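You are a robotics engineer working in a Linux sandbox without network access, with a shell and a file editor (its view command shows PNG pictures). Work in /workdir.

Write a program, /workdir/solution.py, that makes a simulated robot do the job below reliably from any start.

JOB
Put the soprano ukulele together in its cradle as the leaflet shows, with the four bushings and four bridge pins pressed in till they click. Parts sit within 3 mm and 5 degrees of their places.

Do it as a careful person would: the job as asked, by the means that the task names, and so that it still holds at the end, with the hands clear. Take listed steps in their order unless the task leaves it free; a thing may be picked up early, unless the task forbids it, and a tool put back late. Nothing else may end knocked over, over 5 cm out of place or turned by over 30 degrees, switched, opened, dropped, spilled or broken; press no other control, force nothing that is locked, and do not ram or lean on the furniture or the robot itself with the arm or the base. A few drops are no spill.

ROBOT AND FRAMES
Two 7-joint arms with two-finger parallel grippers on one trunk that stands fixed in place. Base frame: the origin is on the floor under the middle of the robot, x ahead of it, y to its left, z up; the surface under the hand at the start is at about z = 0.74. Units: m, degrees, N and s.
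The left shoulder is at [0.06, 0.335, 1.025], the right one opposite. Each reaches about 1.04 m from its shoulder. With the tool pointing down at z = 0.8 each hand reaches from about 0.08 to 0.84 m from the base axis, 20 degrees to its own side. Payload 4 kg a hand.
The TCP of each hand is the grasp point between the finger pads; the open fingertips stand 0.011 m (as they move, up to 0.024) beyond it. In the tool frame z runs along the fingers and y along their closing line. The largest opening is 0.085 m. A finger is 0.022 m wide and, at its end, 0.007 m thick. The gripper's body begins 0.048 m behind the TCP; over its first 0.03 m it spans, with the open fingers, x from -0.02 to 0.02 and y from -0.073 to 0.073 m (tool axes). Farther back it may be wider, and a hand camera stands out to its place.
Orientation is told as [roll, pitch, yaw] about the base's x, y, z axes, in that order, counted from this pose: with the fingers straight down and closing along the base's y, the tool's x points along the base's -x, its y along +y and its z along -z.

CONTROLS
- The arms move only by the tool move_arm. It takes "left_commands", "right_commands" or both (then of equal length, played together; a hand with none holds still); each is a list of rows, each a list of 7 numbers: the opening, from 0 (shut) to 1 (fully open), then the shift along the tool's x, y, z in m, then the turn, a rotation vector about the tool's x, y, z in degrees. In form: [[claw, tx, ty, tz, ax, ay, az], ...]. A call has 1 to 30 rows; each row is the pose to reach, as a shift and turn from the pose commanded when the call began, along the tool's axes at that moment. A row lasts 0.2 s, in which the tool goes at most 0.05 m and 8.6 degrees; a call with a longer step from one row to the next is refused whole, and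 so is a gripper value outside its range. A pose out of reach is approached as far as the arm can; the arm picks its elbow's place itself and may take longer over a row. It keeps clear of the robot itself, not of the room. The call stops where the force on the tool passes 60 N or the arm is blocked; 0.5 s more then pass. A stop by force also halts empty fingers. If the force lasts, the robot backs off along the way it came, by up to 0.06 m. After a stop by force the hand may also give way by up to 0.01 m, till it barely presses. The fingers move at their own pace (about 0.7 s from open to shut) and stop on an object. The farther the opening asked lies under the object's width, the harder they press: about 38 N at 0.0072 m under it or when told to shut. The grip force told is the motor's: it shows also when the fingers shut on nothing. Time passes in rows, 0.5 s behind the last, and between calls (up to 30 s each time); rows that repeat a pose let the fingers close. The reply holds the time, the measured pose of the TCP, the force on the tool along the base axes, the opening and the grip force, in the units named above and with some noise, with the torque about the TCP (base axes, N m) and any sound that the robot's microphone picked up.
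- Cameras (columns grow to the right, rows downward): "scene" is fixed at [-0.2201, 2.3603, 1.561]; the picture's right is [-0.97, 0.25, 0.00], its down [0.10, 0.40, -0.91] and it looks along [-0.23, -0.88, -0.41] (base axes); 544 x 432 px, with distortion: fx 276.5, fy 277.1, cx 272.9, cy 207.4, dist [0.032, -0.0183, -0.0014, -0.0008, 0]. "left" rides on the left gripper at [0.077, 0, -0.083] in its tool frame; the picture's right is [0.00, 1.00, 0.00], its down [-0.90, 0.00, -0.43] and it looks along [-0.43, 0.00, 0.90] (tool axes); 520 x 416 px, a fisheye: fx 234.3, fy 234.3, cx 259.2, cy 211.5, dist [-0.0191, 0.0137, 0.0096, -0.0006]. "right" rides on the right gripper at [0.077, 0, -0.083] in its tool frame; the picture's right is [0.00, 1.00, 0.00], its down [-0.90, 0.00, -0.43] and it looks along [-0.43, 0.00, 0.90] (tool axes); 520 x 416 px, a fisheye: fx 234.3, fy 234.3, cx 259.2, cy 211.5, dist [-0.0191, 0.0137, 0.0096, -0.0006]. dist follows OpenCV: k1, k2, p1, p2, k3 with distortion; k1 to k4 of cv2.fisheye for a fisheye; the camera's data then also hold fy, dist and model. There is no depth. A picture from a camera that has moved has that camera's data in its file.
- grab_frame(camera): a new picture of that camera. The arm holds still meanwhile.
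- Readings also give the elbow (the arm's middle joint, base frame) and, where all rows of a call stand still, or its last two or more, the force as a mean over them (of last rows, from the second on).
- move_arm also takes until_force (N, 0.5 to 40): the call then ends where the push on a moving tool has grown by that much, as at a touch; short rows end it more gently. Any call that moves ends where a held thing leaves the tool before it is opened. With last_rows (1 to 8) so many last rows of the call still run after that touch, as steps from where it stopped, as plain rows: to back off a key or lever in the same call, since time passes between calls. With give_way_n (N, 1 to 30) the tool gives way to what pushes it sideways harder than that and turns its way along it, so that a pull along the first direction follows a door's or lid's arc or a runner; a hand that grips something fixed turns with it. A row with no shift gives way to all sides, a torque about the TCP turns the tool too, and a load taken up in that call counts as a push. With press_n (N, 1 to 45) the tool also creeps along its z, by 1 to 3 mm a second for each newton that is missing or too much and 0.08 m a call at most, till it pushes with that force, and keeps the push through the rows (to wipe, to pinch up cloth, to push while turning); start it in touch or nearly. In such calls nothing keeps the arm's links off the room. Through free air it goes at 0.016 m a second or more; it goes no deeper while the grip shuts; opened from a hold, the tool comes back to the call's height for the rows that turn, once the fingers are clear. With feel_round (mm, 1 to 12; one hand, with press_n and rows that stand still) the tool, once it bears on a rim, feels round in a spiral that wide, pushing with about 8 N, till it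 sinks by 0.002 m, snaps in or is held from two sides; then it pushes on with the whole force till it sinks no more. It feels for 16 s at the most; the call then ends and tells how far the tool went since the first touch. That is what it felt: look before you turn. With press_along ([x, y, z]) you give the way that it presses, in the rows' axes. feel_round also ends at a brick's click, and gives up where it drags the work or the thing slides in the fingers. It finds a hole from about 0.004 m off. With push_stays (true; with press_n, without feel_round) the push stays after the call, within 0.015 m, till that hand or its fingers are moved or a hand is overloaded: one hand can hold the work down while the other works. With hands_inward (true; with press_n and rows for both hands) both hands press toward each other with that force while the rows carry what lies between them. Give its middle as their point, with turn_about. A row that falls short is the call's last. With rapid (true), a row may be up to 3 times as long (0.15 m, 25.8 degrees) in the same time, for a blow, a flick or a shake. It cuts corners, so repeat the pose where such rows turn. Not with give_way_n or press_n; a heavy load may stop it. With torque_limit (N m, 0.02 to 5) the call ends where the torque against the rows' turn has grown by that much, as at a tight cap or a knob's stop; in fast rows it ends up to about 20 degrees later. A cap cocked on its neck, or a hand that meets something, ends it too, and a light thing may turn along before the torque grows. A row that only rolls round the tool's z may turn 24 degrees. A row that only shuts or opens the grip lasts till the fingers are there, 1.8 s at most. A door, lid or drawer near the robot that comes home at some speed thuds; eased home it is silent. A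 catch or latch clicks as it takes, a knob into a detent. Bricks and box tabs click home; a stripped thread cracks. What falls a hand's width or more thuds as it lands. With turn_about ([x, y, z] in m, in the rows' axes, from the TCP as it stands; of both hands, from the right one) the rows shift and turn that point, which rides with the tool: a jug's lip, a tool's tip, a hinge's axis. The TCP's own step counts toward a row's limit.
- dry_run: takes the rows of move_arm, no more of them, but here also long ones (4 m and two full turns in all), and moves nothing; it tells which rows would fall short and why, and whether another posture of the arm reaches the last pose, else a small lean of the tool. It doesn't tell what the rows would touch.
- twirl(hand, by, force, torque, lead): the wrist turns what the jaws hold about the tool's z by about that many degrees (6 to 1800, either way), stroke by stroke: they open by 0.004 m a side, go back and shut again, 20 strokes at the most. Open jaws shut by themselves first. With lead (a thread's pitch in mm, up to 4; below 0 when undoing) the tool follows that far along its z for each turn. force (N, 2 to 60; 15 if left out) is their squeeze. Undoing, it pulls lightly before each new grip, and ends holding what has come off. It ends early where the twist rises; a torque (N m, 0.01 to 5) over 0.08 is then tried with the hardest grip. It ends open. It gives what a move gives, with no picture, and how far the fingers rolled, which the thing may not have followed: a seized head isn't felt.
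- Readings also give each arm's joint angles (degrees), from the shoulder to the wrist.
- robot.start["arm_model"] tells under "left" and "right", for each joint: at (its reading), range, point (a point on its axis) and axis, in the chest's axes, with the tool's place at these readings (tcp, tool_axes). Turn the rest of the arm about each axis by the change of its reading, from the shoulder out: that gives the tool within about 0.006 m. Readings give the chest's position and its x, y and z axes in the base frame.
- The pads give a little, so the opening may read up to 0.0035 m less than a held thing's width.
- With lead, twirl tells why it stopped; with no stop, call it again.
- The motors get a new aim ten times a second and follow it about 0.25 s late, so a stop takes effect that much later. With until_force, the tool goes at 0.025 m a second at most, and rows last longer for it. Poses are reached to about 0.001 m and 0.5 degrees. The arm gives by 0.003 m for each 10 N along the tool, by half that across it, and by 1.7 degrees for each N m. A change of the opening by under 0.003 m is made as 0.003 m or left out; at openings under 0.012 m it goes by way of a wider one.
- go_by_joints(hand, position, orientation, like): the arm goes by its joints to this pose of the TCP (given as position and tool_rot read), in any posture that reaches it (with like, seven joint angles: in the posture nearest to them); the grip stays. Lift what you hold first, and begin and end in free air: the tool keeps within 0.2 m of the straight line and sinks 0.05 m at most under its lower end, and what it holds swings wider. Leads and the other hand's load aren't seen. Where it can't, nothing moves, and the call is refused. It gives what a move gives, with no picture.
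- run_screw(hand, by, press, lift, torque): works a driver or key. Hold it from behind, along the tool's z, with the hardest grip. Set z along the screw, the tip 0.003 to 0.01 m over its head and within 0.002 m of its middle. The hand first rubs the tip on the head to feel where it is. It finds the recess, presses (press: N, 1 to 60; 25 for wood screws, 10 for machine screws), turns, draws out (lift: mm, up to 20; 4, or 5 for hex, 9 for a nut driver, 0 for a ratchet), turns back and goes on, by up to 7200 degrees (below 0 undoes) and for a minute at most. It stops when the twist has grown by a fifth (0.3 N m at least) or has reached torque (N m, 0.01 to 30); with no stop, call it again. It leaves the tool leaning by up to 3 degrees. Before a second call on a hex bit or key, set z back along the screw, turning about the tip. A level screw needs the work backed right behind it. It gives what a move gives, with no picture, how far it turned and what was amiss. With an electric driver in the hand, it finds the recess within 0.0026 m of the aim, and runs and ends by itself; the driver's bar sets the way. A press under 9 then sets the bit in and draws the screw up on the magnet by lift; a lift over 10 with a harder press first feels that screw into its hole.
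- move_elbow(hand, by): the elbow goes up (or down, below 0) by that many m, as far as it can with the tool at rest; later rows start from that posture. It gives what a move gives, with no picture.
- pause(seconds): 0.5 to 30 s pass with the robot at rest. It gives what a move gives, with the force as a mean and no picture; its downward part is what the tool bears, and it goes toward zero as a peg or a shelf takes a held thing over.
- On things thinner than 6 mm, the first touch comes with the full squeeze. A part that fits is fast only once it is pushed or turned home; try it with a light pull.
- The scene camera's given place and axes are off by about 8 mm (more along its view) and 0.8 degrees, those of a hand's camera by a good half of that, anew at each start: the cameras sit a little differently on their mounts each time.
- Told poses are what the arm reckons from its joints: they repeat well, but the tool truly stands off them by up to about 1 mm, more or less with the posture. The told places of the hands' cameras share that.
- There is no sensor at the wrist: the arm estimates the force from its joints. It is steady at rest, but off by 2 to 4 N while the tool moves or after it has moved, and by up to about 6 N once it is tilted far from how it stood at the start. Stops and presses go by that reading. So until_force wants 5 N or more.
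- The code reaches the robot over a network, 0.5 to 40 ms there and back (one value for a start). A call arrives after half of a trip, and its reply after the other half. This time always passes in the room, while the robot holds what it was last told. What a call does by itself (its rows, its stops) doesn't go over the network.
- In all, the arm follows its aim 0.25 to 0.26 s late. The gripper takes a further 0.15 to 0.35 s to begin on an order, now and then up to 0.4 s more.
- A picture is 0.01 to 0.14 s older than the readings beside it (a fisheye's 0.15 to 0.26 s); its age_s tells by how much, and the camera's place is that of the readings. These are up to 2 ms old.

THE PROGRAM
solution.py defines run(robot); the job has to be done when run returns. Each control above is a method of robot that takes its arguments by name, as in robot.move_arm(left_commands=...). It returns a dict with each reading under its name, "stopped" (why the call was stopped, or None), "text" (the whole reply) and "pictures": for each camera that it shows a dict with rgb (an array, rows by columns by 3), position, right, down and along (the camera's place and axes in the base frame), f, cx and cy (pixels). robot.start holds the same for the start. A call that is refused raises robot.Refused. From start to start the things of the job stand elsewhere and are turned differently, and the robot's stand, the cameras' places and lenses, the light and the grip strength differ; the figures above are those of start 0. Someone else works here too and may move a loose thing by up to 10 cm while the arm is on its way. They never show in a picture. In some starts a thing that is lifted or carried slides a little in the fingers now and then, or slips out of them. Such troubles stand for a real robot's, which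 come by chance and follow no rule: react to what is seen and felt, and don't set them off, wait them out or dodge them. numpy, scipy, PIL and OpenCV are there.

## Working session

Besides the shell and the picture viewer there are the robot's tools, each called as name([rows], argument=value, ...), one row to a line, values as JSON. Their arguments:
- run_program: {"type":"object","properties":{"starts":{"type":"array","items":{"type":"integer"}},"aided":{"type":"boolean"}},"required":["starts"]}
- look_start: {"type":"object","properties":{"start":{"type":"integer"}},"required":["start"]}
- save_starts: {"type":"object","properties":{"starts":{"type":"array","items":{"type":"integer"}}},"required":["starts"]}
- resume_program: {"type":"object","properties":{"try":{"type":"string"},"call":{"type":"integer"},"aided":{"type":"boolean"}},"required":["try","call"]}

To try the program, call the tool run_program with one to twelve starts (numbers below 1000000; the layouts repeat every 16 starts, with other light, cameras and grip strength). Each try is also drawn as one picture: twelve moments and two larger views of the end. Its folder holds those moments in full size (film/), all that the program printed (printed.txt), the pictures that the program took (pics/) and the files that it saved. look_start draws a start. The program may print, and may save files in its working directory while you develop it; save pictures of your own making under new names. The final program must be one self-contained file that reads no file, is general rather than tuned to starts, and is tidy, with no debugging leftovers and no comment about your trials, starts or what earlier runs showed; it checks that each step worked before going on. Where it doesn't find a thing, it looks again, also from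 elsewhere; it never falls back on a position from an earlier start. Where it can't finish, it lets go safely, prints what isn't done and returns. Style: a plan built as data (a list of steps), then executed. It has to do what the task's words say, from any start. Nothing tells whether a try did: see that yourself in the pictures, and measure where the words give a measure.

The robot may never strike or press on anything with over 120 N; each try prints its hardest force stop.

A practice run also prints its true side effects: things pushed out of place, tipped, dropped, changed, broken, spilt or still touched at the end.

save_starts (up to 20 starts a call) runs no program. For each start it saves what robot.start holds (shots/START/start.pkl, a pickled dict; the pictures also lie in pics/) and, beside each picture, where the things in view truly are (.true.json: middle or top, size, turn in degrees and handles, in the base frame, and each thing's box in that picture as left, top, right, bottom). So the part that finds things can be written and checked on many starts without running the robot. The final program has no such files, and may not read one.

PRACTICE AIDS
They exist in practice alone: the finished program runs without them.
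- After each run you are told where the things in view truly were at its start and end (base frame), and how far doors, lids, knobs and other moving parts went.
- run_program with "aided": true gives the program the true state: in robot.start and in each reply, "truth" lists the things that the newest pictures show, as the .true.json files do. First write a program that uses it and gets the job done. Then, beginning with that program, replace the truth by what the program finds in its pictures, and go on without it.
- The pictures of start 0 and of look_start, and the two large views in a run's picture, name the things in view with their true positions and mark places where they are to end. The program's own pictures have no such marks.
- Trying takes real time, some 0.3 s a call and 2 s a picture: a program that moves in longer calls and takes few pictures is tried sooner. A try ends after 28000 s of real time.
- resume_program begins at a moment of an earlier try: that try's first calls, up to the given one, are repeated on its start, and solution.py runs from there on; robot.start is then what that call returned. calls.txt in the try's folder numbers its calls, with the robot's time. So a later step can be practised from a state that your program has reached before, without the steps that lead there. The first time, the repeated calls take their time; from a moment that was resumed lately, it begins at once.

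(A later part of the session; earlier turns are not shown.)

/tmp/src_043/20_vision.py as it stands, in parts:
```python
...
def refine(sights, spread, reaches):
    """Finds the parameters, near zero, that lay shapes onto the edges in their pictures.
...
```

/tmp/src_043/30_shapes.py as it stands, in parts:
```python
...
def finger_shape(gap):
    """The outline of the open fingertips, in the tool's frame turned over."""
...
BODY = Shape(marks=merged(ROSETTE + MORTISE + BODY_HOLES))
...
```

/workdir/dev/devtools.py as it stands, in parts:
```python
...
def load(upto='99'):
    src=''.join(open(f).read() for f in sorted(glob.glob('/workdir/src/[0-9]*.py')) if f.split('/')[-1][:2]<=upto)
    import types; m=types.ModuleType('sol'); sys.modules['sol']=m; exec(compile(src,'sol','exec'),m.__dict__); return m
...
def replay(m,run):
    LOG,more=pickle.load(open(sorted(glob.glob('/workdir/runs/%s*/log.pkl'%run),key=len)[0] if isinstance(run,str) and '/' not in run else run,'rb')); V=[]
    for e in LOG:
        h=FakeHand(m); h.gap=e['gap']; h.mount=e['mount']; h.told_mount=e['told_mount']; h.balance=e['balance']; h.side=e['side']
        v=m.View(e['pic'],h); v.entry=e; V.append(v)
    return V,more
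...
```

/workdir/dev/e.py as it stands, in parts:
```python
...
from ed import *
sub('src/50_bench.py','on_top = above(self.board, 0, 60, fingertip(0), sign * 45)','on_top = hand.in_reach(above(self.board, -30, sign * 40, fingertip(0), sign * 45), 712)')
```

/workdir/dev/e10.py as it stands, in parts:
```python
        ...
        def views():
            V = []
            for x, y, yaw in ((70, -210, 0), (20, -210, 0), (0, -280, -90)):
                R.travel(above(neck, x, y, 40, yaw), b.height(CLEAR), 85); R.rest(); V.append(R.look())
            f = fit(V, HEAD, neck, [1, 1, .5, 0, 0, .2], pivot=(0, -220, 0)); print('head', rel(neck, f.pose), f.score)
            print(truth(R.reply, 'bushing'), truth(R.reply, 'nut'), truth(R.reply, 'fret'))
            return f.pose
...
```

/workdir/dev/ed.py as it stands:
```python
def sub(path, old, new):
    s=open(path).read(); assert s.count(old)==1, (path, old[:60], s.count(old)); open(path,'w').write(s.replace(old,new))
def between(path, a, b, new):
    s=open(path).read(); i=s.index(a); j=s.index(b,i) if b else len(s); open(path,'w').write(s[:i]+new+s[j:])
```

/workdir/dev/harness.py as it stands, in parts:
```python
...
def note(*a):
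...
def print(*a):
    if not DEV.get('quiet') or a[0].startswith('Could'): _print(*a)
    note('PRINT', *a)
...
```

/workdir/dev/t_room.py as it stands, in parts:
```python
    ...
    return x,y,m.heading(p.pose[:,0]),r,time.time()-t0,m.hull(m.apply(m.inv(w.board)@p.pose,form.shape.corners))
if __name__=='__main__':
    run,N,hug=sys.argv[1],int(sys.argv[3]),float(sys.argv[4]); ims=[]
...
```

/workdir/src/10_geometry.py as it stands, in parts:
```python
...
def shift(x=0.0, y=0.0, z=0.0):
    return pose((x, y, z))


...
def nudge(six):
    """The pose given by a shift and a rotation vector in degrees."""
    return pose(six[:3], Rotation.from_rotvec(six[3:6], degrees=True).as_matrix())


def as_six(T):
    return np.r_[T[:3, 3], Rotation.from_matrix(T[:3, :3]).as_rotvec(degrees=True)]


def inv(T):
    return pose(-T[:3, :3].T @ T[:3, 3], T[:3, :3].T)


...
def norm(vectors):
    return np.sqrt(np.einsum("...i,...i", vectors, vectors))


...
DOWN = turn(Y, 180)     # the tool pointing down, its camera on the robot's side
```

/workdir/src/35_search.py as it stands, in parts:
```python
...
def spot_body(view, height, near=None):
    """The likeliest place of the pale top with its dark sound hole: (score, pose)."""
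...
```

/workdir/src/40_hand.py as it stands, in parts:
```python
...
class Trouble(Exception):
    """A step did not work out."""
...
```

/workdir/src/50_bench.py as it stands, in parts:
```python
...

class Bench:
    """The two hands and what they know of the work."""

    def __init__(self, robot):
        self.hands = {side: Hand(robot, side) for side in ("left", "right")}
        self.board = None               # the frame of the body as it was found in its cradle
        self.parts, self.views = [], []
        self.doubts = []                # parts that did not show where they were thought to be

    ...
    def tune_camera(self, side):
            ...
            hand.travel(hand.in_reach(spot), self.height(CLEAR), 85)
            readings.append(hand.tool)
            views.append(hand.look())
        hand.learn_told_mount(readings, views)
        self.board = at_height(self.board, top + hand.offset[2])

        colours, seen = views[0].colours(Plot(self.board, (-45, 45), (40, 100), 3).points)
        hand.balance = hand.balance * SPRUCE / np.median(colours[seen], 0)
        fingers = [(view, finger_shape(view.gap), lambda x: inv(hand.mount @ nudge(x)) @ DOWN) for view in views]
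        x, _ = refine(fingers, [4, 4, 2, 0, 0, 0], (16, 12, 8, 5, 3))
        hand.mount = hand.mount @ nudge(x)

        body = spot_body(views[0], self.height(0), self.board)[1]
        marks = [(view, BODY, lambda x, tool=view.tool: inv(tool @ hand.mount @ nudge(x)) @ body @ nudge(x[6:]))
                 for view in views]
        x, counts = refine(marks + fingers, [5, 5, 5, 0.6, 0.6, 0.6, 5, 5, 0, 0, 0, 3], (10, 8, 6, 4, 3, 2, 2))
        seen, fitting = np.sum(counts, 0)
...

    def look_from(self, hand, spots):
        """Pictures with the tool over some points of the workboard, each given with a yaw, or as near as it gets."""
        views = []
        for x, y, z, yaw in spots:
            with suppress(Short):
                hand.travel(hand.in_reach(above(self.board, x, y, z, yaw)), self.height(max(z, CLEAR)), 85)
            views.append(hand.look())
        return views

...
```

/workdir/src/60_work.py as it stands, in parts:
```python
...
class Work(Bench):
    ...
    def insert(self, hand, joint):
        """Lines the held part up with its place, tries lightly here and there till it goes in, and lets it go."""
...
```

```bash
cd /workdir; python3 - <<'E'
import sys; sys.path.insert(0,'dev')
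from ed import *
between('src/50_bench.py','        fingers = [(view, finger_shape','    def look_from','''        fits = []
        for start in sorted(product((0, -6, 6), (0, -6, 6), (0, -9, 9)), key=lambda start: norm(np.array(start))):
            fits.append(fit_mount(hand, views, hand.told_mount @ shift(*start), self.board))
            if fits[-1][0] > 0.9:
                break
        share, mount, body = max(fits, key=lambda found: found[0])
        note("tuned", share, len(fits), as_six(inv(hand.told_mount) @ mount))
        if share < 0.6:
            raise Trouble("its views of the body do not agree")
        hand.mount, self.board = mount, body

''')
sub('src/50_bench.py','class Bench:','''def fit_mount(hand, views, mount, body):
    """Refines a camera's mount and the body's pose from guesses: (share of the edges that fit, mount, body)."""
    hand.mount = mount
    fingers = [(view, finger_shape(view.gap), lambda x: inv(hand.mount @ nudge(x)) @ DOWN) for view in views]
    x, _ = refine(fingers, [4, 4, 4, 0, 0, 0], (16, 12, 8, 5, 3))
    hand.mount = hand.mount @ nudge(x)
    body = spot_body(views[0], body[2, 3], body)[1]
    marks = [(view, BODY, lambda x, tool=view.tool: inv(tool @ hand.mount @ nudge(x)) @ body @ nudge(x[6:]))
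             for view in views]
    x, counts = refine(marks + fingers, [5, 5, 5, 0.6, 0.6, 0.6, 5, 5, 0, 0, 0, 3], (10, 8, 6, 4, 3, 2, 2))
    seen, fitting = np.sum(counts, 0)
    return fitting / seen, hand.mount @ nudge(x), body @ nudge(x[6:])


class Bench:''')
E
cat > dev/t_tune.py <<'E'
from devtools import *
import time
from multiprocessing import Pool
from itertools import product
m=load(); cv2.setNumThreads(0)
def one(a):
    f,k,seed=a; V,more=replay(m,f); views=V[k:k+4]; h=V[k+4].hand if '99' not in f or k==0 else V[16].hand
    for v in views: v.hand=h
    true=h.mount; rng=np.random.default_rng(seed); board=more['body']
    told=true@m.nudge(rng.normal(0,2.2,6)*(3,3,4,.3,.3,.3)) if seed else h.told_mount
    fits=[]; t=time.time()
    for start in sorted(product((0,-6,6),(0,-6,6),(0,-9,9)),key=lambda s:m.norm(np.array(s))):
        fits.append(m.fit_mount(h,views,told@m.shift(*start),board))
        if fits[-1][0]>0.9: break
    s,mount,body=max(fits,key=lambda f:f[0])
    return f[-20:-8],k,len(fits),round(s,2),m.as_six(m.inv(told)@mount).round(1),m.as_six(m.inv(true)@mount).round(1),round(time.time()-t,1),[round(float(f[0]),2) for f in fits[:6]]
if __name__=='__main__':
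    J=[('/workdir/runs/044_start99/log.pkl',8,0),('/workdir/runs/044_start99/log.pkl',0,0)]
    J+=[(f,k,i*2+k+1) for i,f in enumerate(sorted(glob.glob('/workdir/runs/04[14]_*/log.pkl'))) for k in (0,8) if '99' not in f]
    with Pool(2) as p:
        for r in p.imap(one,J):
            if r[2]>1 or abs(r[5]).max()>0.5 or '99' in r[0]: print(*r)
E
OMP_NUM_THREADS=1 python3 dev/t_tune.py
```

```text
/044_start99 8 1 0.99 [ 2.7 -0.7 12.   0.3  0.7  0. ] [ 2.5  4.1 11.6  0.3  0.7  0. ] 0.6 [0.99]
/044_start99 0 1 0.92 [-0.9 -5.5 -1.1 -0.2  0.4  0.1] [-0.   0.2 -0.1  0.   0.   0. ] 0.9 [0.92]
s/041_start0 0 1 0.99 [-2.2 -4.7 -3.5  1.  -0.6 -0.3] [ 0.   0.6 -0.5  0.1 -0.  -0. ] 0.7 [0.99]
/041_start11 0 4 0.96 [-13.5  18.   -4.4   0.6   0.3   0.1] [-0.   1.1 -0.9  0.2  0.   0. ] 3.3 [0.3, 0.3, 0.19, 0.96]
/041_start12 8 27 0.87 [-11.9  20.4  -8.6  -0.   -0.9  -0.2] [-0.  0.  0.  0.  0.  0.] 18.8 [0.22, 0.17, 0.19, 0.2, 0.26, 0.27]
/041_start13 0 1 0.97 [-0.  -2.8  2.8  0.4  0.3  0.7] [-0.1 -0.8  0.4 -0.2  0.   0. ] 0.7 [0.97]
/041_start13 8 3 0.97 [ 9.5  6.2 -3.3  0.4 -0.3 -0.5] [-0.   0.1  0.1  0.   0.   0. ] 2.1 [0.42, 0.43, 0.97]
/041_start14 0 1 0.95 [ 5.1 -2.1 15.4 -0.5 -0.7  0.3] [-0.  -0.7  0.8 -0.1  0.  -0. ] 0.7 [0.95]
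s/041_start2 0 16 0.93 [-11.9  19.1  -7.2  -0.2  -0.9  -0.3] [-0.1 -1.3  1.4 -0.2  0.  -0. ] 11.5 [0.16, 0.11, 0.15, 0.42, 0.16, 0.15]
s/041_start4 0 5 0.99 [ 9.5  6.1 -3.4  0.3 -0.3 -0.5] [-0.  0. -0. -0.  0. -0.] 3.6 [0.36, 0.37, 0.24, 0.28, 0.99]
s/041_start5 8 2 0.97 [-2.3 -0.2  4.6  1.4 -0.  -0.6] [ 0.1 -0.2 -0.1 -0.1 -0.  -0. ] 1.5 [0.37, 0.97]
s/041_start7 0 27 0.9 [ 3.1 -8.2 -2.9  0.  -0.5  0.7] [ 0.4 -1.7  0.8 -0.4 -0.1 -0.3] 20.1 [0.87, 0.89, 0.89, 0.89, 0.89, 0.9]
s/041_start7 8 4 0.97 [-8.2 -5.  -8.7  0.7 -0.6  0.1] [-0. -0. -0. -0.  0. -0.] 2.8 [0.25, 0.27, 0.31, 0.97]
044_start100 0 1 0.99 [-2.2  0.6  3.9  1.6 -0.  -0.7] [ 0.2  0.7 -0.8  0.1 -0.  -0. ] 0.8 [0.99]
044_start102 0 4 0.99 [-8.4 -4.2 -8.7  1.  -0.5  0.2] [-0.2  0.9 -0.1  0.2  0.1  0.1] 3.5 [0.31, 0.23, 0.31, 0.99]
044_start102 8 2 0.95 [  7.7  -5.2 -10.   -0.5  -0.9  -0. ] [-0. -0. -0. -0.  0. -0.] 1.6 [0.27, 0.95]
044_start104 0 1 0.93 [ 2.6  1.9  0.   0.6 -0.   0.1] [-0.   2.2 -1.5  0.4  0.  -0. ] 0.6 [0.93]
044_start104 8 27 0.85 [-6.1  3.2 11.5 -0.4 -0.6 -0.4] [-0.   0.1  0.   0.   0.  -0. ] 18.4 [0.85, 0.85, 0.85, 0.85, 0.85, 0.85]
044_start105 0 1 0.93 [ 2.5 -3.  -4.3  0.4 -0.5 -0.1] [-0.2 -1.3  1.1 -0.3  0.   0. ] 0.8 [0.93]
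044_start107 8 5 0.99 [ 8.1 -1.9 -0.1 -0.3  0.9 -0.7] [ 0.  0.  0.  0. -0.  0.] 3.4 [0.32, 0.15, 0.31, 0.22, 0.99]
044_start109 0 4 0.95 [-6.   4.2 10.5 -0.2 -0.6 -0.4] [ 0.   1.  -0.9  0.2 -0.  -0. ] 3.2 [0.41, 0.42, 0.41, 0.95]
044_start110 0 1 0.97 [-0.1 -0.9 -2.5  0.8  0.7 -0.2] [ 0.1  1.  -0.9  0.2 -0.   0. ] 0.7 [0.97]
/044_start96 0 5 0.99 [ 8.1 -1.7 -0.1 -0.3  0.9 -0.7] [ 0.   0.2 -0.1  0.  -0.   0. ] 4.5 [0.28, 0.15, 0.32, 0.31, 0.99]
/044_start98 0 26 0.9 [ 3.4  6.3 -3.1 -0.1  0.  -0.4] [ 0.3  2.2 -1.8  0.4 -0.  -0.2] 15.8 [0.87, 0.87, 0.87, 0.3, 0.88, 0.19]
```

```bash
cd /workdir; sed -i 's/if fits\[-1\]\[0\] > 0.9:/if fits[-1][0] > 0.8:/' src/50_bench.py; for s in 97 98; do echo == $s; grep -n "step 8" runs/044_start$s/notes.txt | head -1; awk '/==== step 8/{f=1} f' runs/044_start$s/notes.txt | cut -c1-210 | head -60; done
```

```text
== 97
36: 117  182.7 ==== step 8 fit the fretboard real 141
 117  182.7 ==== step 8 fit the fretboard real 141
 123  194.5 examine fretboard [-1.65 -0.39 -0.74  0.02 -0.02  0.42] [0.78] #26
 126  198.2 examine fretboard [-0.02 -0.05 -0.24  0.05 -0.06 -0.  ] [0.77 0.88] #27
 129  203.7 grip 40.30 0.01 True [147.93  68.37 -22.96 -14.74   4.57  89.69]
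 131  207.0 PRINT The fretboard: DROPPED.
 131  207.0 TROUBLE [  66.2   -13.72   37.55  123.95 -123.17   20.42]
 140  222.0 SEARCH ['fretboard [114.  28. -47.] yaw -3 sure 0.43'] truth {(114, 29, -46): (-3, 17)} #29 views 2 real 8
 143  230.5 free fretboard [ -0.52  -0.21  -1.28   1.28 -16.83  -0.07] [0.86] #30
 143  230.5 examine fretboard [-0.13 -0.18  0.45  0.37  0.39 -0.26] [0.86] #30
 146  234.9 free fretboard [ -0.01  -0.02  -2.45   1.35 -16.83   0.19] [0.85] #31
 146  234.9 examine fretboard [ 0.    0.01  0.    0.03  0.   -0.01] [0.85] #31
 146  234.9 BELIEF fretboard [114.  27. -46.] yaw -3 sure 0.43 truth ((114, 29, -46), (-3, 17)) #31
 150  241.8 drag -6.45 [1.1 0.5 3.5] [29.35  6.23  0.  ] [113.89  31.7  -10.4  -22.77  23.94  84.96]
 151  244.1 dragged [-2.9 -0.4  4. ] [141.87  37.18 -14.55 -23.13  23.89  84.93]
 151  244.1 PRINT The fretboard: it had to be drawn out of a corner.
 151  244.1 TROUBLE [ 141.87   37.18  -14.55  107.31 -112.83   29.23]
 160  260.5 SEARCH ['fretboard [131.  30. -43.] yaw -6 sure 0.58'] truth {(132, 31, -43): (-6, 0)} #33 views 2 real 8
 163  267.4 free fretboard [ 0.11 -0.13 -0.27  0.22 -0.38 -0.1 ] [0.92] #34
 163  267.4 examine fretboard [ 0.11 -0.11  0.18 -0.02 -0.4  -0.1 ] [0.91] #34
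 166  270.7 free fretboard [ 0.17  0.09 -0.    0.08 -0.18  0.04] [0.91 0.87] #35
 166  270.7 examine fretboard [ 0.18  0.1   0.37 -0.12  0.02  0.04] [0.91 0.86] #35
 166  270.7 BELIEF fretboard [132.  30. -43.] yaw -6 sure 0.58 truth ((132, 31, -43), (-6, 0)) #35
 169  275.9 grip 39.70 -0.09 True [128.11  22.92 -23.07 -13.85   4.11  83.34]
 170  277.4 RECOVERED the fretboard
 173  282.0 PRINT The fretboard: DROPPED.
 173  282.0 TROUBLE [  33.93  -63.7    37.95  124.77 -124.16   20.34]
 182  297.0 SEARCH ['fretboard [ 93.  -4. -54.] yaw -7 sure 0.51'] truth {(94, -2, -53): (-7, 0)} #37 views 2 real 8
 185  305.8 free fretboard [ 8.77 -5.74  4.7  -0.06 -0.51 -0.28] [0.52] #38
 185  305.8 examine fretboard [  8.9  -29.75   0.1    0.29   0.21  -0.26] [0.89] #38
 185  305.8 BELIEF fretboard [ 98. -34. -53.] yaw -8 sure 0.51 truth ((99, -32, -53), (-8, 0)) #38
 185  305.8 PRINT The fretboard: there is no room for the fingers beside it.
 185  305.8 TROUBLE [ 100.45   51.73    4.37  102.26 -116.61   27.35]
 194  325.1 SEARCH ['fretboard [ 98. -34. -54.] yaw -8 sure 0.49'] truth {(99, -32, -53): (-8, 0)} #40 views 2 real 7
 200  337.7 BELIEF fretboard [ 98. -34. -54.] yaw -8 sure 0.49 truth ((99, -32, -53), (-8, 0)) #42
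 204  344.6 drag 0.12 [0.  1.4 2.2] [ -4.   -29.73   0.  ] [ 100.68 -135.61  -24.58  -29.35   19.62  109.53]
 205  346.9 dragged [-0.3  0.6 -0.8] [  97.89 -165.64  -26.05  -29.39   19.76  109.54]
 205  346.9 PRINT The fretboard: it had to be drawn out of a corner.
 205  346.9 TROUBLE [  97.89 -165.64  -26.05  132.57  -88.55   35.57]
 214  361.9 SEARCH ['fretboard [ 98. -43. -54.] yaw -8 sure 0.73'] truth {(98, -41, -53): (-8, 0)} #44 views 2 real 6
 220  376.2 BELIEF fretboard [ 98. -43. -54.] yaw -8 sure 0.73 truth ((98, -41, -53), (-8, 0)) #46
 224  383.5 drag -0.67 [-1.9  1.8  2.3] [ 27.68 -11.56   0.  ] [ 100.26 -144.39  -23.88  -29.34   19.62  109.52]
 225  385.8 dragged [-0.3  0.7 -1.7] [ 128.46 -155.56  -25.95  -29.77   19.72  108.91]
 225  385.8 PRINT The fretboard: it had to be drawn out of a corner.
 225  385.8 TROUBLE [ 128.46 -155.56  -25.95  132.02  -89.17   36.09]
 234  401.1 SEARCH ['fretboard [102. -49. -53.] yaw -3 sure 0.73'] truth {(103, -48, -53): (-3, 0)} #48 views 2 real 6
 240  417.2 BELIEF fretboard [102. -49. -53.] yaw -3 sure 0.73 truth ((103, -48, -53), (-3, 0)) #50
 244  424.1 drag -0.60 [-1.6  0.4  2.5] [ 13.54 -26.77   0.  ] [ 112.7  -150.62  -23.85  -30.51   18.7   113.87]
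 245  426.5 dragged [-0.3  1.6  0.2] [ 127.32 -178.16  -26.35  -30.33   18.57  113.97]
 245  426.5 PRINT The fretboard: it had to be drawn out of a corner.
 245  426.5 TROUBLE [ 127.32 -178.16  -26.35  136.87  -83.8    36.42]
 254  441.6 SEARCH ['fretboard [103. -53. -54.] yaw -2 sure 0.80'] truth {(103, -52, -53): (-2, 0)} #52 views 2 real 7
 257  452.8 free fretboard [ 0.15 -0.53  0.63 -0.    0.4  -0.13] [0.83] #53
 257  452.8 examine fretboard [ 0.1  -0.54  0.13  0.21 -0.53 -0.14] [0.82] #53
 260  458.1 free fretboard [ 0.02 -0.    0.11 -0.    0.38  0.  ] [0.83] #54
 260  458.1 examine fretboard [-0.01 -0.    0.07  0.01  0.    0.  ] [0.82] #54
 260  458.1 BELIEF fretboard [103. -53. -53.] yaw -2 sure 0.80 truth ((103, -52, -53), (-2, 0)) #54
 264  465.4 drag -0.96 [-0.7 -0.6  4.2] [29.98 -1.21  0.  ] [ 99.74 -51.14 -23.6  -38.45  11.09 143.48]
 265  467.7 dragged [-0.7 -3.1 -1.4] [129.9  -52.86 -26.65 -38.26  11.2  143.4 ]
 265  467.7 PRINT The fretboard: it had to be drawn out of a corner.
 265  467.7 TROUBLE [129.9  -52.86 -26.65 159.76 -46.23  42.62]
== 98
39: 119  195.3 ==== step 8 fit the fretboard real 172
 119  195.3 ==== step 8 fit the fretboard real 172
 125  206.8 examine fretboard [-1.93 -1.31 -1.03 -0.47  0.03 -0.1 ] [0.75] #26
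 128  210.2 examine fretboard [ 0.15  0.13 -1.64  0.45 -0.01  0.01] [0.81 0.82] #27
 131  215.6 grip 40.30 0.57 True [148.38  66.28 -24.69 -11.24   2.47  89.59]
 134  222.3 PRINT The fretboard: DROPPED.
 134  222.3 TROUBLE [ -48.87 -131.87   45.28  124.44 -125.68   16.58]
 148  244.3 SEARCH ['fretboard [ -47. -140.  -23.] yaw -3 sure 0.44'] truth {(-46, -139, -21): (0, 19)} #29 views 4 real 13
 152  258.3 free fretboard [  5.18   3.62 -30.15  16.5   -9.44   1.82] [0.69] #32
 152  258.3 examine fretboard [ 0.01 -0.16  0.24 -0.34  1.08  0.13] [0.69] #32
 155  266.9 free fretboard [  4.3    3.96 -29.48  16.68  -9.38   1.28] [0.72 0.8 ] #33
 155  266.9 examine fretboard [-0.25  0.38  0.16  0.21  0.1  -0.13] [0.72 0.8 ] #33
 155  266.9 BELIEF fretboard [ -47. -140.  -23.] yaw -3 sure 0.44 truth ((-46, -139, -21), (0, 19)) #33
 158  273.0 grip 43.90 0.21 False [-46.81 -56.66  19.76   0.    -0.    86.91]
 168  285.9 free fretboard [-7.42  1.26 -9.5   0.19  0.35 -2.25] [0.71] #34
 168  285.9 examine fretboard [-7.41  1.27 -9.79  0.33  0.24 -2.25] [0.71] #34
 171  289.0 free fretboard [ 0.01 -0.08 -0.58  0.29 -0.17 -0.02] [0.72 0.73] #35
 171  289.0 examine fretboard [ 0.01 -0.07 -0.17  0.08 -0.38 -0.02] [0.72 0.73] #35
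 171  289.0 BELIEF fretboard [-171. -140.  -68.] yaw -5 sure 0.44 truth ((-171, -139, -67), (-5, 0)) #35
 174  294.2 grip 39.90 -0.16 True [-171.05 -135.43  -47.16    0.16   -0.23   84.73]
 175  295.6 RECOVERED the fretboard
 177  300.7    > left hand out of reach, approached as far as the arm can: row 2 (row 2: joint 4 at its end (1 is at the shoulder); short by 0.009 m and 0.0 degrees)
 177  300.7 PRINT The fretboard: the left hand did not get where it was sent.
 177  300.7 TROUBLE [ 126.9    68.58    5.88  127.11 -127.45    0.22]
 187  315.9 free fretboard [ 0.29 -0.4  -0.75  0.36  0.12 -0.18] [0.79] #36
 187  315.9 examine fretboard [ 0.31 -0.38 -0.56  0.3   0.25 -0.17] [0.79] #36
 190  319.0 free fretboard [ 0.    0.04 -0.26  0.19  0.06 -0.03] [0.79 0.78] #37
 190  319.0 examine fretboard [ 0.    0.05  0.25 -0.08  0.   -0.03] [0.79 0.78] #37
 190  319.0 BELIEF fretboard [-149.   36.  -68.] yaw -0 sure 0.44 truth ((-149, 36, -67), (0, 0)) #37
 193  324.4 grip 39.90 0.53 True [-149.3    40.18  -46.85    0.15   -0.12   89.75]
 196  330.7    > left hand out of reach, approached as far as the arm can: row 2 (row 2: joint 4 at its end (1 is at the shoulder); short by 0.01 m and 0.0 degrees)
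 196  330.7 PRINT The fretboard: the left hand did not get where it was sent.
 196  330.7 TROUBLE [ 127.6    69.88   19.18 -126.86  127.19   -0.78]
 206  345.8 free fretboard [-0.6  -0.1  -0.74  0.34 -0.17 -0.36] [0.76] #38
 206  345.8 examine fretboard [-0.57 -0.09 -0.68  0.36 -0.03 -0.35] [0.77] #38
 209  348.9 free fretboard [ 0.32 -0.09 -0.35  0.24 -0.05  0.06] [0.74 0.79] #39
 209  348.9 examine fretboard [ 0.32 -0.08  0.14 -0.02  0.    0.06] [0.74 0.79] #39
 209  348.9 BELIEF fretboard [-149.   34.  -68.] yaw -0 sure 0.44 truth ((-149, 35, -67), (0, 0)) #39
 212  354.5 grip 39.90 0.11 True [-149.33   38.68  -46.84    0.16   -0.18   89.66]
 215  360.8    > left hand out of reach, approached as far as the arm can: row 2 (row 2: joint 4 at its end (1 is at the shoulder); short by 0.01 m and 0.0 degrees)
 215  360.8 PRINT The fretboard: the left hand did not get where it was sent.
 215  360.8 TROUBLE [ 127.1    70.08   17.88 -127.67  126.89   -0.67]
 225  376.1 free fretboard [-0.18  0.31 -0.87  0.23  0.29 -0.1 ] [0.76] #40
 225  376.1 examine fretboard [-0.18  0.32 -0.62  0.14  0.16 -0.1 ] [0.76] #40
 228  379.2 free fretboard [ 0.65  0.   -0.13  0.2   0.49  0.14] [0.7  0.75] #41
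 228  379.2 examine fretboard [0.62 0.01 0.2  0.03 0.05 0.13] [0.69 0.75] #41
 228  379.2 BELIEF fretboard [-149.   35.  -68.] yaw 0 sure 0.44 truth ((-149, 36, -67), (0, 0)) #41
 231  384.0 grip 39.90 -0.19 True [-149.47   39.46  -46.93    0.23   -0.07   90.38]
 234  390.3    > left hand out of reach, approached as far as the arm can: row 2 (row 2: joint 4 at its end (1 is at the shoulder); short by 0.011 m and 0.0 degrees)
 234  390.3 PRINT The fretboard: the left hand did not get where it was sent.
 234  390.3 TROUBLE [ 125.9    70.18   17.48 -126.92  127.04   -0.  ]
 244  405.4 free fretboard [ 0.46 -0.41 -1.11  0.35 -0.33  0.01] [0.78] #42
 244  405.4 examine fretboard [ 0.47 -0.4  -0.35  0.03  0.07  0.01] [0.78] #42
 247  408.6 free fretboard [ 0.02 -0.01 -0.49  0.22 -0.07  0.  ] [0.79 0.77] #43
 247  408.6 examine fretboard [ 0.03 -0.   -0.06 -0.01  0.01  0.  ] [0.79 0.77] #43
 247  408.6 BELIEF fretboard [-150.   35.  -68.] yaw 0 sure 0.44 truth ((-149, 36, -67), (0, 0)) #43
 250  414.0 grip 39.90 -0.12 True [-149.78   39.85  -46.9     0.15   -0.17   89.96]
 253  420.0    > left hand out of reach, approached as far as the arm can: row 2 (row 2: joint 4 at its end (1 is at the shoulder); short by 0.011 m and 0.0 degrees)
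 253  420.0 PRINT The fretboard: the left hand did not get where it was sent.
 253  420.0 TROUBLE [ 126.1    70.58   17.98 -126.97  127.09   -0.11]
 263  435.8 free fretboard [ 0.19 -0.18 -1.01  0.4  -0.27 -0.11] [0.78] #44
```

```bash
cd /workdir; for s in 102; do echo == $s; awk '/==== step 8/{f=1} f' runs/044_start$s/notes.txt | cut -c1-210 | head -20; done;  echo; grep -E "DROPPED|RECOVERED|SEARCH|STOCK|PRINT|step|drag" runs/044_start100/notes.txt | cut -c1-220
```

```text
== 102
 116  183.2 ==== step 8 fit the fretboard real 164
 122  194.4 examine fretboard [ 0.16 -0.64 -0.47  0.05 -0.06  0.05] [0.84] #26
 125  197.5 examine fretboard [ 0.35  0.07  0.5  -0.02  0.01  0.08] [0.84 0.84] #27
 128  202.2 grip 40.00 -0.47 True [151.22  64.07 -21.52  -2.56   0.93  90.  ]
 131  208.6 PRINT The fretboard: DROPPED.
 131  208.6 TROUBLE [ -45.04 -132.63   49.91  126.27 -126.44    3.53]
 139  222.9 SEARCH ['fretboard [ -45. -138.  -20.] yaw -1 sure 0.41'] truth {(-44, -138, -19): (1, 19)} #29 views 2 real 6
 142  229.5 free fretboard [  4.83   3.89 -31.21  17.21  -9.59   1.34] [0.8] #30
 142  229.5 examine fretboard [-0.13 -0.19 -1.14  0.52  0.12 -0.16] [0.8] #30
 145  238.1 free fretboard [  4.77   3.4  -29.23  16.36  -9.75   1.53] [0.8  0.73] #31
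 145  238.1 examine fretboard [ 0.22 -0.05  1.87 -0.86 -0.14  0.17] [0.8  0.73] #31
 145  238.1 BELIEF fretboard [ -45. -138.  -20.] yaw -1 sure 0.41 truth ((-44, -138, -19), (1, 19)) #31
 149  250.3 grip 43.60 1.72 False [-46.85 -63.62  20.19   0.    -0.    88.42]
 151  253.1    > stopped in row 5 (left hand): the held thing left the tool; the commanded pose is now the measured one
 151  253.1 PRINT The fretboard: it slipped out of the fingers.
 151  253.1 TROUBLE [-104.22  -56.34   45.31  118.57 -122.85    3.6 ]
 165  274.8 SEARCH [] truth {(-119, -132, -58): (-1, 162)} #33 views 4 real 12
 178  298.3 STOCK ['fretboard [-120. -133.  -60.] yaw -1 sure 0.33'] truth {(-119, -132, -58): (-1, 162)} #39
 181  305.6 free fretboard [ -0.69  -0.62   4.73  -0.61 -18.17   0.28] [0.39] #40
 181  305.6 examine fretboard [ 1.37 -0.56  5.51 -1.04 -1.84  0.37] [0.39] #40

   0    0.0 ==== step 0 find the body real 0
   0    0.0 ==== step 1 tune the left camera real 9
  19   30.8 ==== step 2 look over the left half of the bench real 24
  32   49.1 ==== step 3 tune the right camera real 33
  52   80.6 ==== step 4 look over the right half of the bench real 51
  65   99.2 ==== step 5 find the parts real 60
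  65   99.2 ==== step 6 make way for the neck real 104
  65   99.2 ==== step 7 fit the neck real 104
  80  130.0 PRINT The neck: DROPPED.
  88  143.9 SEARCH ['neck [  -0. -202.  -13.] yaw 0 sure 0.56'] truth {(-1, -201, -14): (0, 0)} #20 views 2 real 11
  98  160.0 RECOVERED the neck
 119  185.1 ==== step 8 fit the fretboard real 155
 133  209.6 PRINT The fretboard: DROPPED.
 141  223.9 SEARCH ['fretboard [ -46. -139.  -21.] yaw -3 sure 0.47'] truth {(-47, -138, -20): (0, 19)} #30 views 2 real 7
 168  274.5 RECOVERED the fretboard
 171  281.7 PRINT The fretboard: DROPPED.
 180  296.8 SEARCH ['fretboard [113.  23. -40.] yaw -2 sure 0.50'] truth {(113, 23, -39): (-1, 8)} #36 views 2 real 7
 206  339.0 RECOVERED the fretboard
 222  355.9 ==== step 9 fit the nut real 248
 237  382.6 PRINT The nut: DROPPED.
 245  395.1 SEARCH ['nut [ -60. -248.  -49.] yaw -0 sure 0.90'] truth {(-60, -248, -50): (0, 0)} #48 views 2 real 7
 271  445.6 RECOVERED the nut
 299  477.8 ==== step 10 fit bushing 1 real 308
 311  494.2 PRINT The bushing: DROPPED.
 325  515.1 SEARCH [] truth {(-45, -281, -11): (1, 0), (-25, -436, -44): (0, 0), (6, -391, -44): (0, 0), (35, -437, -44): (0, 0)} #62 views 4 real 16
 335  536.1 RECOVERED bushing 1
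 338  540.0 PRINT The bushing: DROPPED.
 346  552.6 SEARCH ['bushing [ -54. -391.  -43.] yaw 1 sure 0.59'] truth {(-45, -281, -11): (1, 0), (-54, -390, -44): (0, 0), (6, -391, -44): (0, 0), (35, -437, -44): (0, 0)} #68 views 2 real 7
 356  570.7 RECOVERED bushing 1
 386  608.2 ==== step 14 fit the bridge real 384
 403  636.2 PRINT The bridge: DROPPED.
 417  671.1 SEARCH ['bridge1 [ 14. 229. -42.] yaw 2 sure 0.31'] truth {(-34, 108, 12): (0, 12)} #79 views 4 real 65
 421  711.7 PRINT The bridge: it is not where it was seen.
 436  746.2 SEARCH ['bridge1 [-32.  98.  13.] yaw -179 sure 0.25'] truth {(-34, 108, 12): (0, 12)} #84 views 4 real 67
 446  789.6 PRINT The bridge: the fingers closed on nothing.
 461  829.1 SEARCH ['bridge1 [-21. 205. -40.] yaw 180 sure 0.28'] truth {(-42, 110, 10): (-5, 10)} #90 views 4 real 63
 467  866.7 PRINT The bridge: it is not where it was seen.
 482  901.9 SEARCH ['bridge [-41. 106.   4.] yaw -12 sure 0.20'] truth {(-42, 110, 10): (-5, 10)} #96 views 4 real 60
 493  948.9 RECOVERED the bridge
 515  969.9 ==== step 15 fit the saddle real 722
 527  984.0 PRINT The saddle: DROPPED.
 535  996.3 SEARCH ['saddle [-23. 194. -41.] yaw -1 sure 0.73'] truth {(-22, 195, -39): (0, 0)} #108 views 2 real 8
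 546 1019.1 RECOVERED the saddle
 549 1023.8 PRINT The saddle: DROPPED.
 557 1036.2 SEARCH ['saddle [-49. 127.   4.] yaw -0 sure 0.83'] truth {(-49, 128, 5): (0, 0)} #112 views 2 real 8
 567 1055.0 RECOVERED the saddle
 589 1075.6 ==== step 16 fit pin 1 real 783
 600 1095.7 PRINT The pin: DROPPED.
 608 1109.7 SEARCH ['pin [-20. 229. -52.] yaw 83 sure 0.62'] truth {(-107, 292, -65): (243, 83), (-115, 263, -65): (-45, 83), (-20, 229, -52): (-7, 90), (40, 305, -65): (141, 84)} #122 views 2 real 6
 619 1137.1 RECOVERED pin 1
 623 1149.3 PRINT The pin: DROPPED.
 631 1163.5 SEARCH ['pin [-28. 169. -52.] yaw -101 sure 0.56'] truth {(-107, 292, -65): (243, 83), (-115, 263, -65): (-45, 83), (-23, 232, -52): (1, 84), (-28, 170, -52): (-10, 90)} #125 views 2 real 6
 641 1194.0 PRINT The pin: the fingers closed on nothing.
 650 1207.9 SEARCH ['pin [-110.  297.  -65.] yaw 11 sure 0.48'] truth {(-110, 297, -65): (-80, 90), (-116, 263, -65): (-68, 90), (-23, 232, -52): (1, 84), (-28, 170, -52): (-10, 90)} #128 views 2 real 5
 676 1258.1 RECOVERED pin 1
```

```bash
cd /workdir; awk '$1>=623 && $1<=642' runs/044_start100/notes.txt | cut -c1-220; awk '$1>=631 && $1<=642' runs/044_start100/trace.txt | cut -c1-200; cat dev/t_room.py dev/t_search.py
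```

```text
 623 1149.3    > heard: thud
 623 1149.3 PRINT The pin: DROPPED.
 623 1149.3 TROUBLE [ -16.21  211.43   83.46  131.95 -122.42   -0.22]
 631 1163.5 SEARCH ['pin [-28. 169. -52.] yaw -101 sure 0.56'] truth {(-107, 292, -65): (243, 83), (-115, 263, -65): (-45, 83), (-23, 232, -52): (1, 84), (-28, 170, -52): (-10, 90)} #125 views 2 real 6
 635 1181.1 examine pin [-0.01  0.05 -0.   -0.   -0.05 -0.01] [0.83] #126
 635 1181.1 BELIEF pin [-106.  292.  -65.] yaw -4 sure 0.50 truth ((-107, 292, -65), (243, 83)) #126
 639 1191.3 floor -0.19 [-0.1  2.   8.5]
 641 1194.0    > stopped in row 2 (left hand): the held thing left the tool; the commanded pose is now the measured one
 641 1194.0 grip 0.00 3.64 False [-104.25  291.41  -41.58   38.05   -1.42  171.64]
 641 1194.0 PRINT The pin: the fingers closed on nothing.
 641 1194.0 TROUBLE [-102.03  289.35  -37.94 -174.91    6.89   37.66]
 632 1176.7 move_ l rows 30 open 9.7  | pos [502.5 302.4 867.3] rot [   0.4    0.1 -154.5] gap 10.2 grip 0 F [ 1.1  1.  -1.7] elb 1389 j [  7  30   6 103  -4  47 -25]
 633 1179.2 move_ l rows 9 open 9.7  | pos [472.4 302.9 864. ] rot [ -0.1   0.  -92.7] gap 10.2 grip 0 F [-0.2  2.3 -0.9] elb 1394 j [ 20  28  22 109 -15  46 -77]
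 634 1181.1 move_ l rows 7 open 9.7  | pos [472.1 303.1 799.8] rot [ -0.1   0.  -92.8] gap 10.2 grip 0 F [0.  0.6 0. ] elb 1367 j [ 17  35  19 112 -19  36 -73]
 636 1187.0 move_ l rows 15 open 31.4  | pos [476.7 353.2 787.3] rot [ -0.3 -25.2 176.3] gap 31.4 grip 0 F [-0.2  0.5  0.9] elb 1290 j [-4 51 -4 84  5 70  2]
 637 1188.3 move_ l rows 4 open 31.4  | pos [476.9 352.6 781.9] rot [ -0.3 -25.2 175.9] gap 31.4 grip 0 F [0.2 2.8 3. ] elb 1287 j [-3 52 -4 84  5 69  2]
 638 1190.2 move_ l rows 7 open 31.4 {'until_force': 6} | pos [477.3 352.7 766.6] rot [  0.4 -24.8 175.6] gap 31.4 grip 0 F [-1.2  1.4  5.2] elb 1279 j [-4 53 -4 85  5 67  2]
 639 1191.3 move_ l rows 3 open 31.4 {'until_force': 6} | pos [479.  353.1 766.2] rot [  0.5 -24.6 175.6] gap 31.4 grip 0 F [-0.1  2.   8.5] elb 1278 j [-4 53 -4 84  5 67  2]
 640 1192.3 move_ l rows 2 open 31.4  | pos [476.8 352.4 767.2] rot [  0.4 -24.7 175.6] gap 31.4 grip 0 F [-0.3  1.5  1. ] elb 1280 j [-4 53 -4 85  5 67  2]
 641 1194.0 move_ l rows 2 open 0.0  | pos [479.  350.7 771. ] rot [  0.  -24.3 175.7] gap 0.0 grip 28 F [-1.8  1.4  1. ] elb 1282 j [-3 52 -4 85  5 67  2]
 642 1195.3 move_ l rows 2 open 6.0  | pos [479.  350.7 771. ] rot [  0.  -24.3 175.7] gap 6.1 grip 0 F [-1.5  1.6  0.2] elb 1282 j [-3 52 -4 85  5 67  2]
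"""t_room.py RUN kind step N [hug]: which grips parts get at random places"""
import sys,time; sys.path.insert(0,'dev')
from devtools import *
from multiprocessing import Pool
cv2.setNumThreads(0); m=load(); m.note=lambda *a:None
def state(run,n):
    d=pickle.load(open(glob.glob('runs/%s*/state_%02d.pkl'%(run,n))[0],'rb')); K={k.name:k for k in m.KINDS}
    w=m.Work.__new__(m.Work); w.board=d['board']; w.failed=[]; w.parts=[m.Part(K[n],T,f) for n,T,f in d['parts'] if n in K]; w.hands={}
    for k,hd in d['hands'].items():
        h=m.Hand.__new__(m.Hand); h.__dict__.update(hd); h.arm=m.Arm.__new__(m.Arm); h.arm.__dict__.update(hd['arm']); w.hands[k]=h
    return w
def trial(a):
    seed,name,hug=a; rng=np.random.default_rng(seed); w=W; kind=[k for k in m.KINDS if k.name==name][0]
    while True:
        form=kind.forms[rng.integers(len(kind.forms))]
        x,y=rng.uniform(-130,200),(rng.uniform(60,330) if kind.side=='left' else rng.uniform(-480,-200))
        if kind.long: y=rng.uniform(-150,100)
        T=w.board@m.shift(x,y)@m.turn(m.Z,rng.uniform(-20,20) if kind.long else rng.uniform(0,360))@form.lying(form.lyings[0])
        pts=m.apply(T,form.shape.bulk); u=R.under(pts)
        if np.ptp(u)<0.1 and (u[0]-w.board[2,3]<-50 or abs(u[0]-w.board[2,3])<0.1):
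            if not hug or max(R.under(pts+hug*d).max() for d in np.c_[m.disc(1),np.zeros(24)])>u[0]+5: break
    p=m.Part(form,m.shift(z=u[0]-w.board[2,3])@T); t0=time.time()
    try: g=w.choose_grip(w.hands[kind.side],p); r=0 if g.proper else 1 if g.way is None else 2
    except m.Trouble: r=3
    return x,y,m.heading(p.pose[:,0]),r,time.time()-t0,m.hull(m.apply(m.inv(w.board)@p.pose,form.shape.corners))
if __name__=='__main__':
    run,N,hug=sys.argv[1],int(sys.argv[3]),float(sys.argv[4]); ims=[]
    for ns in sys.argv[2].split(','):
        name,step=ns.split(':'); W=state(run,int(step)); W.parts=[p for p in W.parts if p.fitted or p.kind.name!=name]; R=W.relief()
        with Pool(2) as P: r=P.map_async(trial,[(s,name,hug) for s in range(N)],1).get(500)
        print(name,np.bincount([q[3] for q in r],minlength=4),'time',np.percentile([q[4] for q in r],[50,90,100]),flush=True)
        im=cv2.cvtColor(np.uint8(np.clip((R.heights+70)*2.5,0,255)),cv2.COLOR_GRAY2RGB)
        for q in r: cv2.polylines(im,[np.int32((q[5]-R.CORNER)/R.CELL)],True,[(0,200,0),(255,220,0),(0,150,255),(255,0,0)][q[3]],2)
        y0,y1=(800,1570) if name in('fretboard','neck') else (1280,2050) if r[0][1]>0 else (230,1000)
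        ims.append(cv2.resize(im[y0:y1,330:1100],(520,520),interpolation=cv2.INTER_AREA))
    mont(ims,3,'v/a.png')
"""replays the searches after drops: t_search.py RUNS kinds [all]"""
import sys,re,glob,time; sys.path.insert(0,'dev')
from devtools import *
from multiprocessing import Pool
cv2.setNumThreads(0); m=load(); TN={'neck':'ukulele neck','nut':'bone nut','saddle':'bone saddle','bushing':'tuner bushing','pin':'bridge pin'}
K={k.name:k for k in m.KINDS}|{k.name+str(k.forms.index(k)):k for k in m.TOPPLED}
def cases(runs,kinds,every):
    out=[]
    for f in sorted(sum((glob.glob('runs/%s*/notes.txt'%r) for r in runs),[])):
        run=f.split('/')[1]; step=0; fresh=False
        for l in open(f):
            g=re.search(r'==== step (\d+)',l)
            if g: step=int(g.group(1))
            g=re.search(r'PRINT The (\w+): (.*)',l)
            if g: kind=g.group(1); fresh=bool(re.search('DROPPED|slipped',g.group(2))); point=None
            g=re.search(r'TROUBLE \[([^\]]*)',l)
            if 'SEARCH' in l and kind in kinds and (fresh or every) and 'truth {}' not in l: out.append((run,step,kind,int(re.search(r'#(\d+)',l).group(1))))
    return out
def cached(c):
    import os
    run,step,kind,n=c; f='cache/%s_%d.pkl'%(run,n)
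    if not os.path.exists(f):
        L,more=pickle.load(open('runs/%s/log.pkl'%run,'rb')); pickle.dump((L[n-1:n+1],more),open(f,'wb'))
    return replay(m,f)[0],pickle.load(open('runs/%s/state_%02d.pkl'%(run,step),'rb'))
def one(c):
    run,step,kind,n=c; views,st=cached(c); B=st['board']
    name=TN.get(kind,kind); k=K[kind]
    T={tuple(t['centre']):t for v in views for t in v.entry['truth'] if t['name']==name}
    parts=[m.Part(K[a],P,f) for a,P,f in st['parts']]; C=[np.array(c)*1000 for c in T]
    parts=[p for p in parts if p.kind.name!=kind or p.fitted or (k.count>1 and min(m.norm(p.middle-c) for c in C)<6)]
    C=[(c,t) for c,t in zip(C,T.values()) if all(m.norm(p.middle-c)>6 for p in parts if p.kind.name==kind)]
    rel=m.Relief(B,parts); floor=(views[0].tool[:3,3]+views[1].tool[:3,3])/2; floor[2]=B[2,3]+m.BOARD
    t0=time.time(); F=m.lying_about(views,k,1,rel,(),floor,220); dt=time.time()-t0
    if not C: return c,'no truth',None
    cc,t=min(C,key=lambda ct:m.norm(ct[0]-(F[0].middle if F else floor)))
    s='%-13s %-9s #%3d truth %s yaw %4.0f tilt %3.0f | '%(run,kind,n,m.apply(m.inv(B),cc).round(),t['yaw']+90,t['tilt'])
    im=None
    if F:
        p=F[0]; d=p.middle-cc; s+='%d off %s yaw %4.0f tilt %3.0f sure %.2f %s'%(k.forms.index(p.kind),d.round(),m.heading(p.pose[:,0]),m.angle_between(p.pose[:3,2],m.Z),p.sureness,'BAD' if m.norm(d)>(9 if k.long else 5) else '')
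    else: s+='NONE'
    v=min(views,key=lambda v:np.linalg.norm(v.pixels(cc)-v.centre)); r=150 if k.long else 55; q=np.clip(v.pixels(cc).astype(int),r,(519-r,415-r))
    return c,s+' %.0fs'%dt,overlay(m,v,[(F[0].kind.shape,F[0].pose)] if F else [],size=390,box=(q[0]-r,q[1]-r,q[0]+r,q[1]+r))
if __name__=='__main__':
    cs=cases(sys.argv[1].split(','),sys.argv[2].split(','),len(sys.argv)>3)
    print(len(cs),"cases",flush=True)
    with Pool(2) as P: R=P.map_async(one,cs,1).get(540)
    for c,s,im in R: print(s)
    R=[r for r in R if r[2] is not None]
    bad=[r for r in R if 'BAD' in r[1] or 'NONE' in r[1]]; print(len(bad),'bad of',len(R)); R=(bad+[r for r in R if r not in bad])[:16]
    mont([r[2] for r in R],4,'v/a.png',labels=['%s %s %d'%(r[0][0],r[0][2],r[0][3]) for r in R])
```

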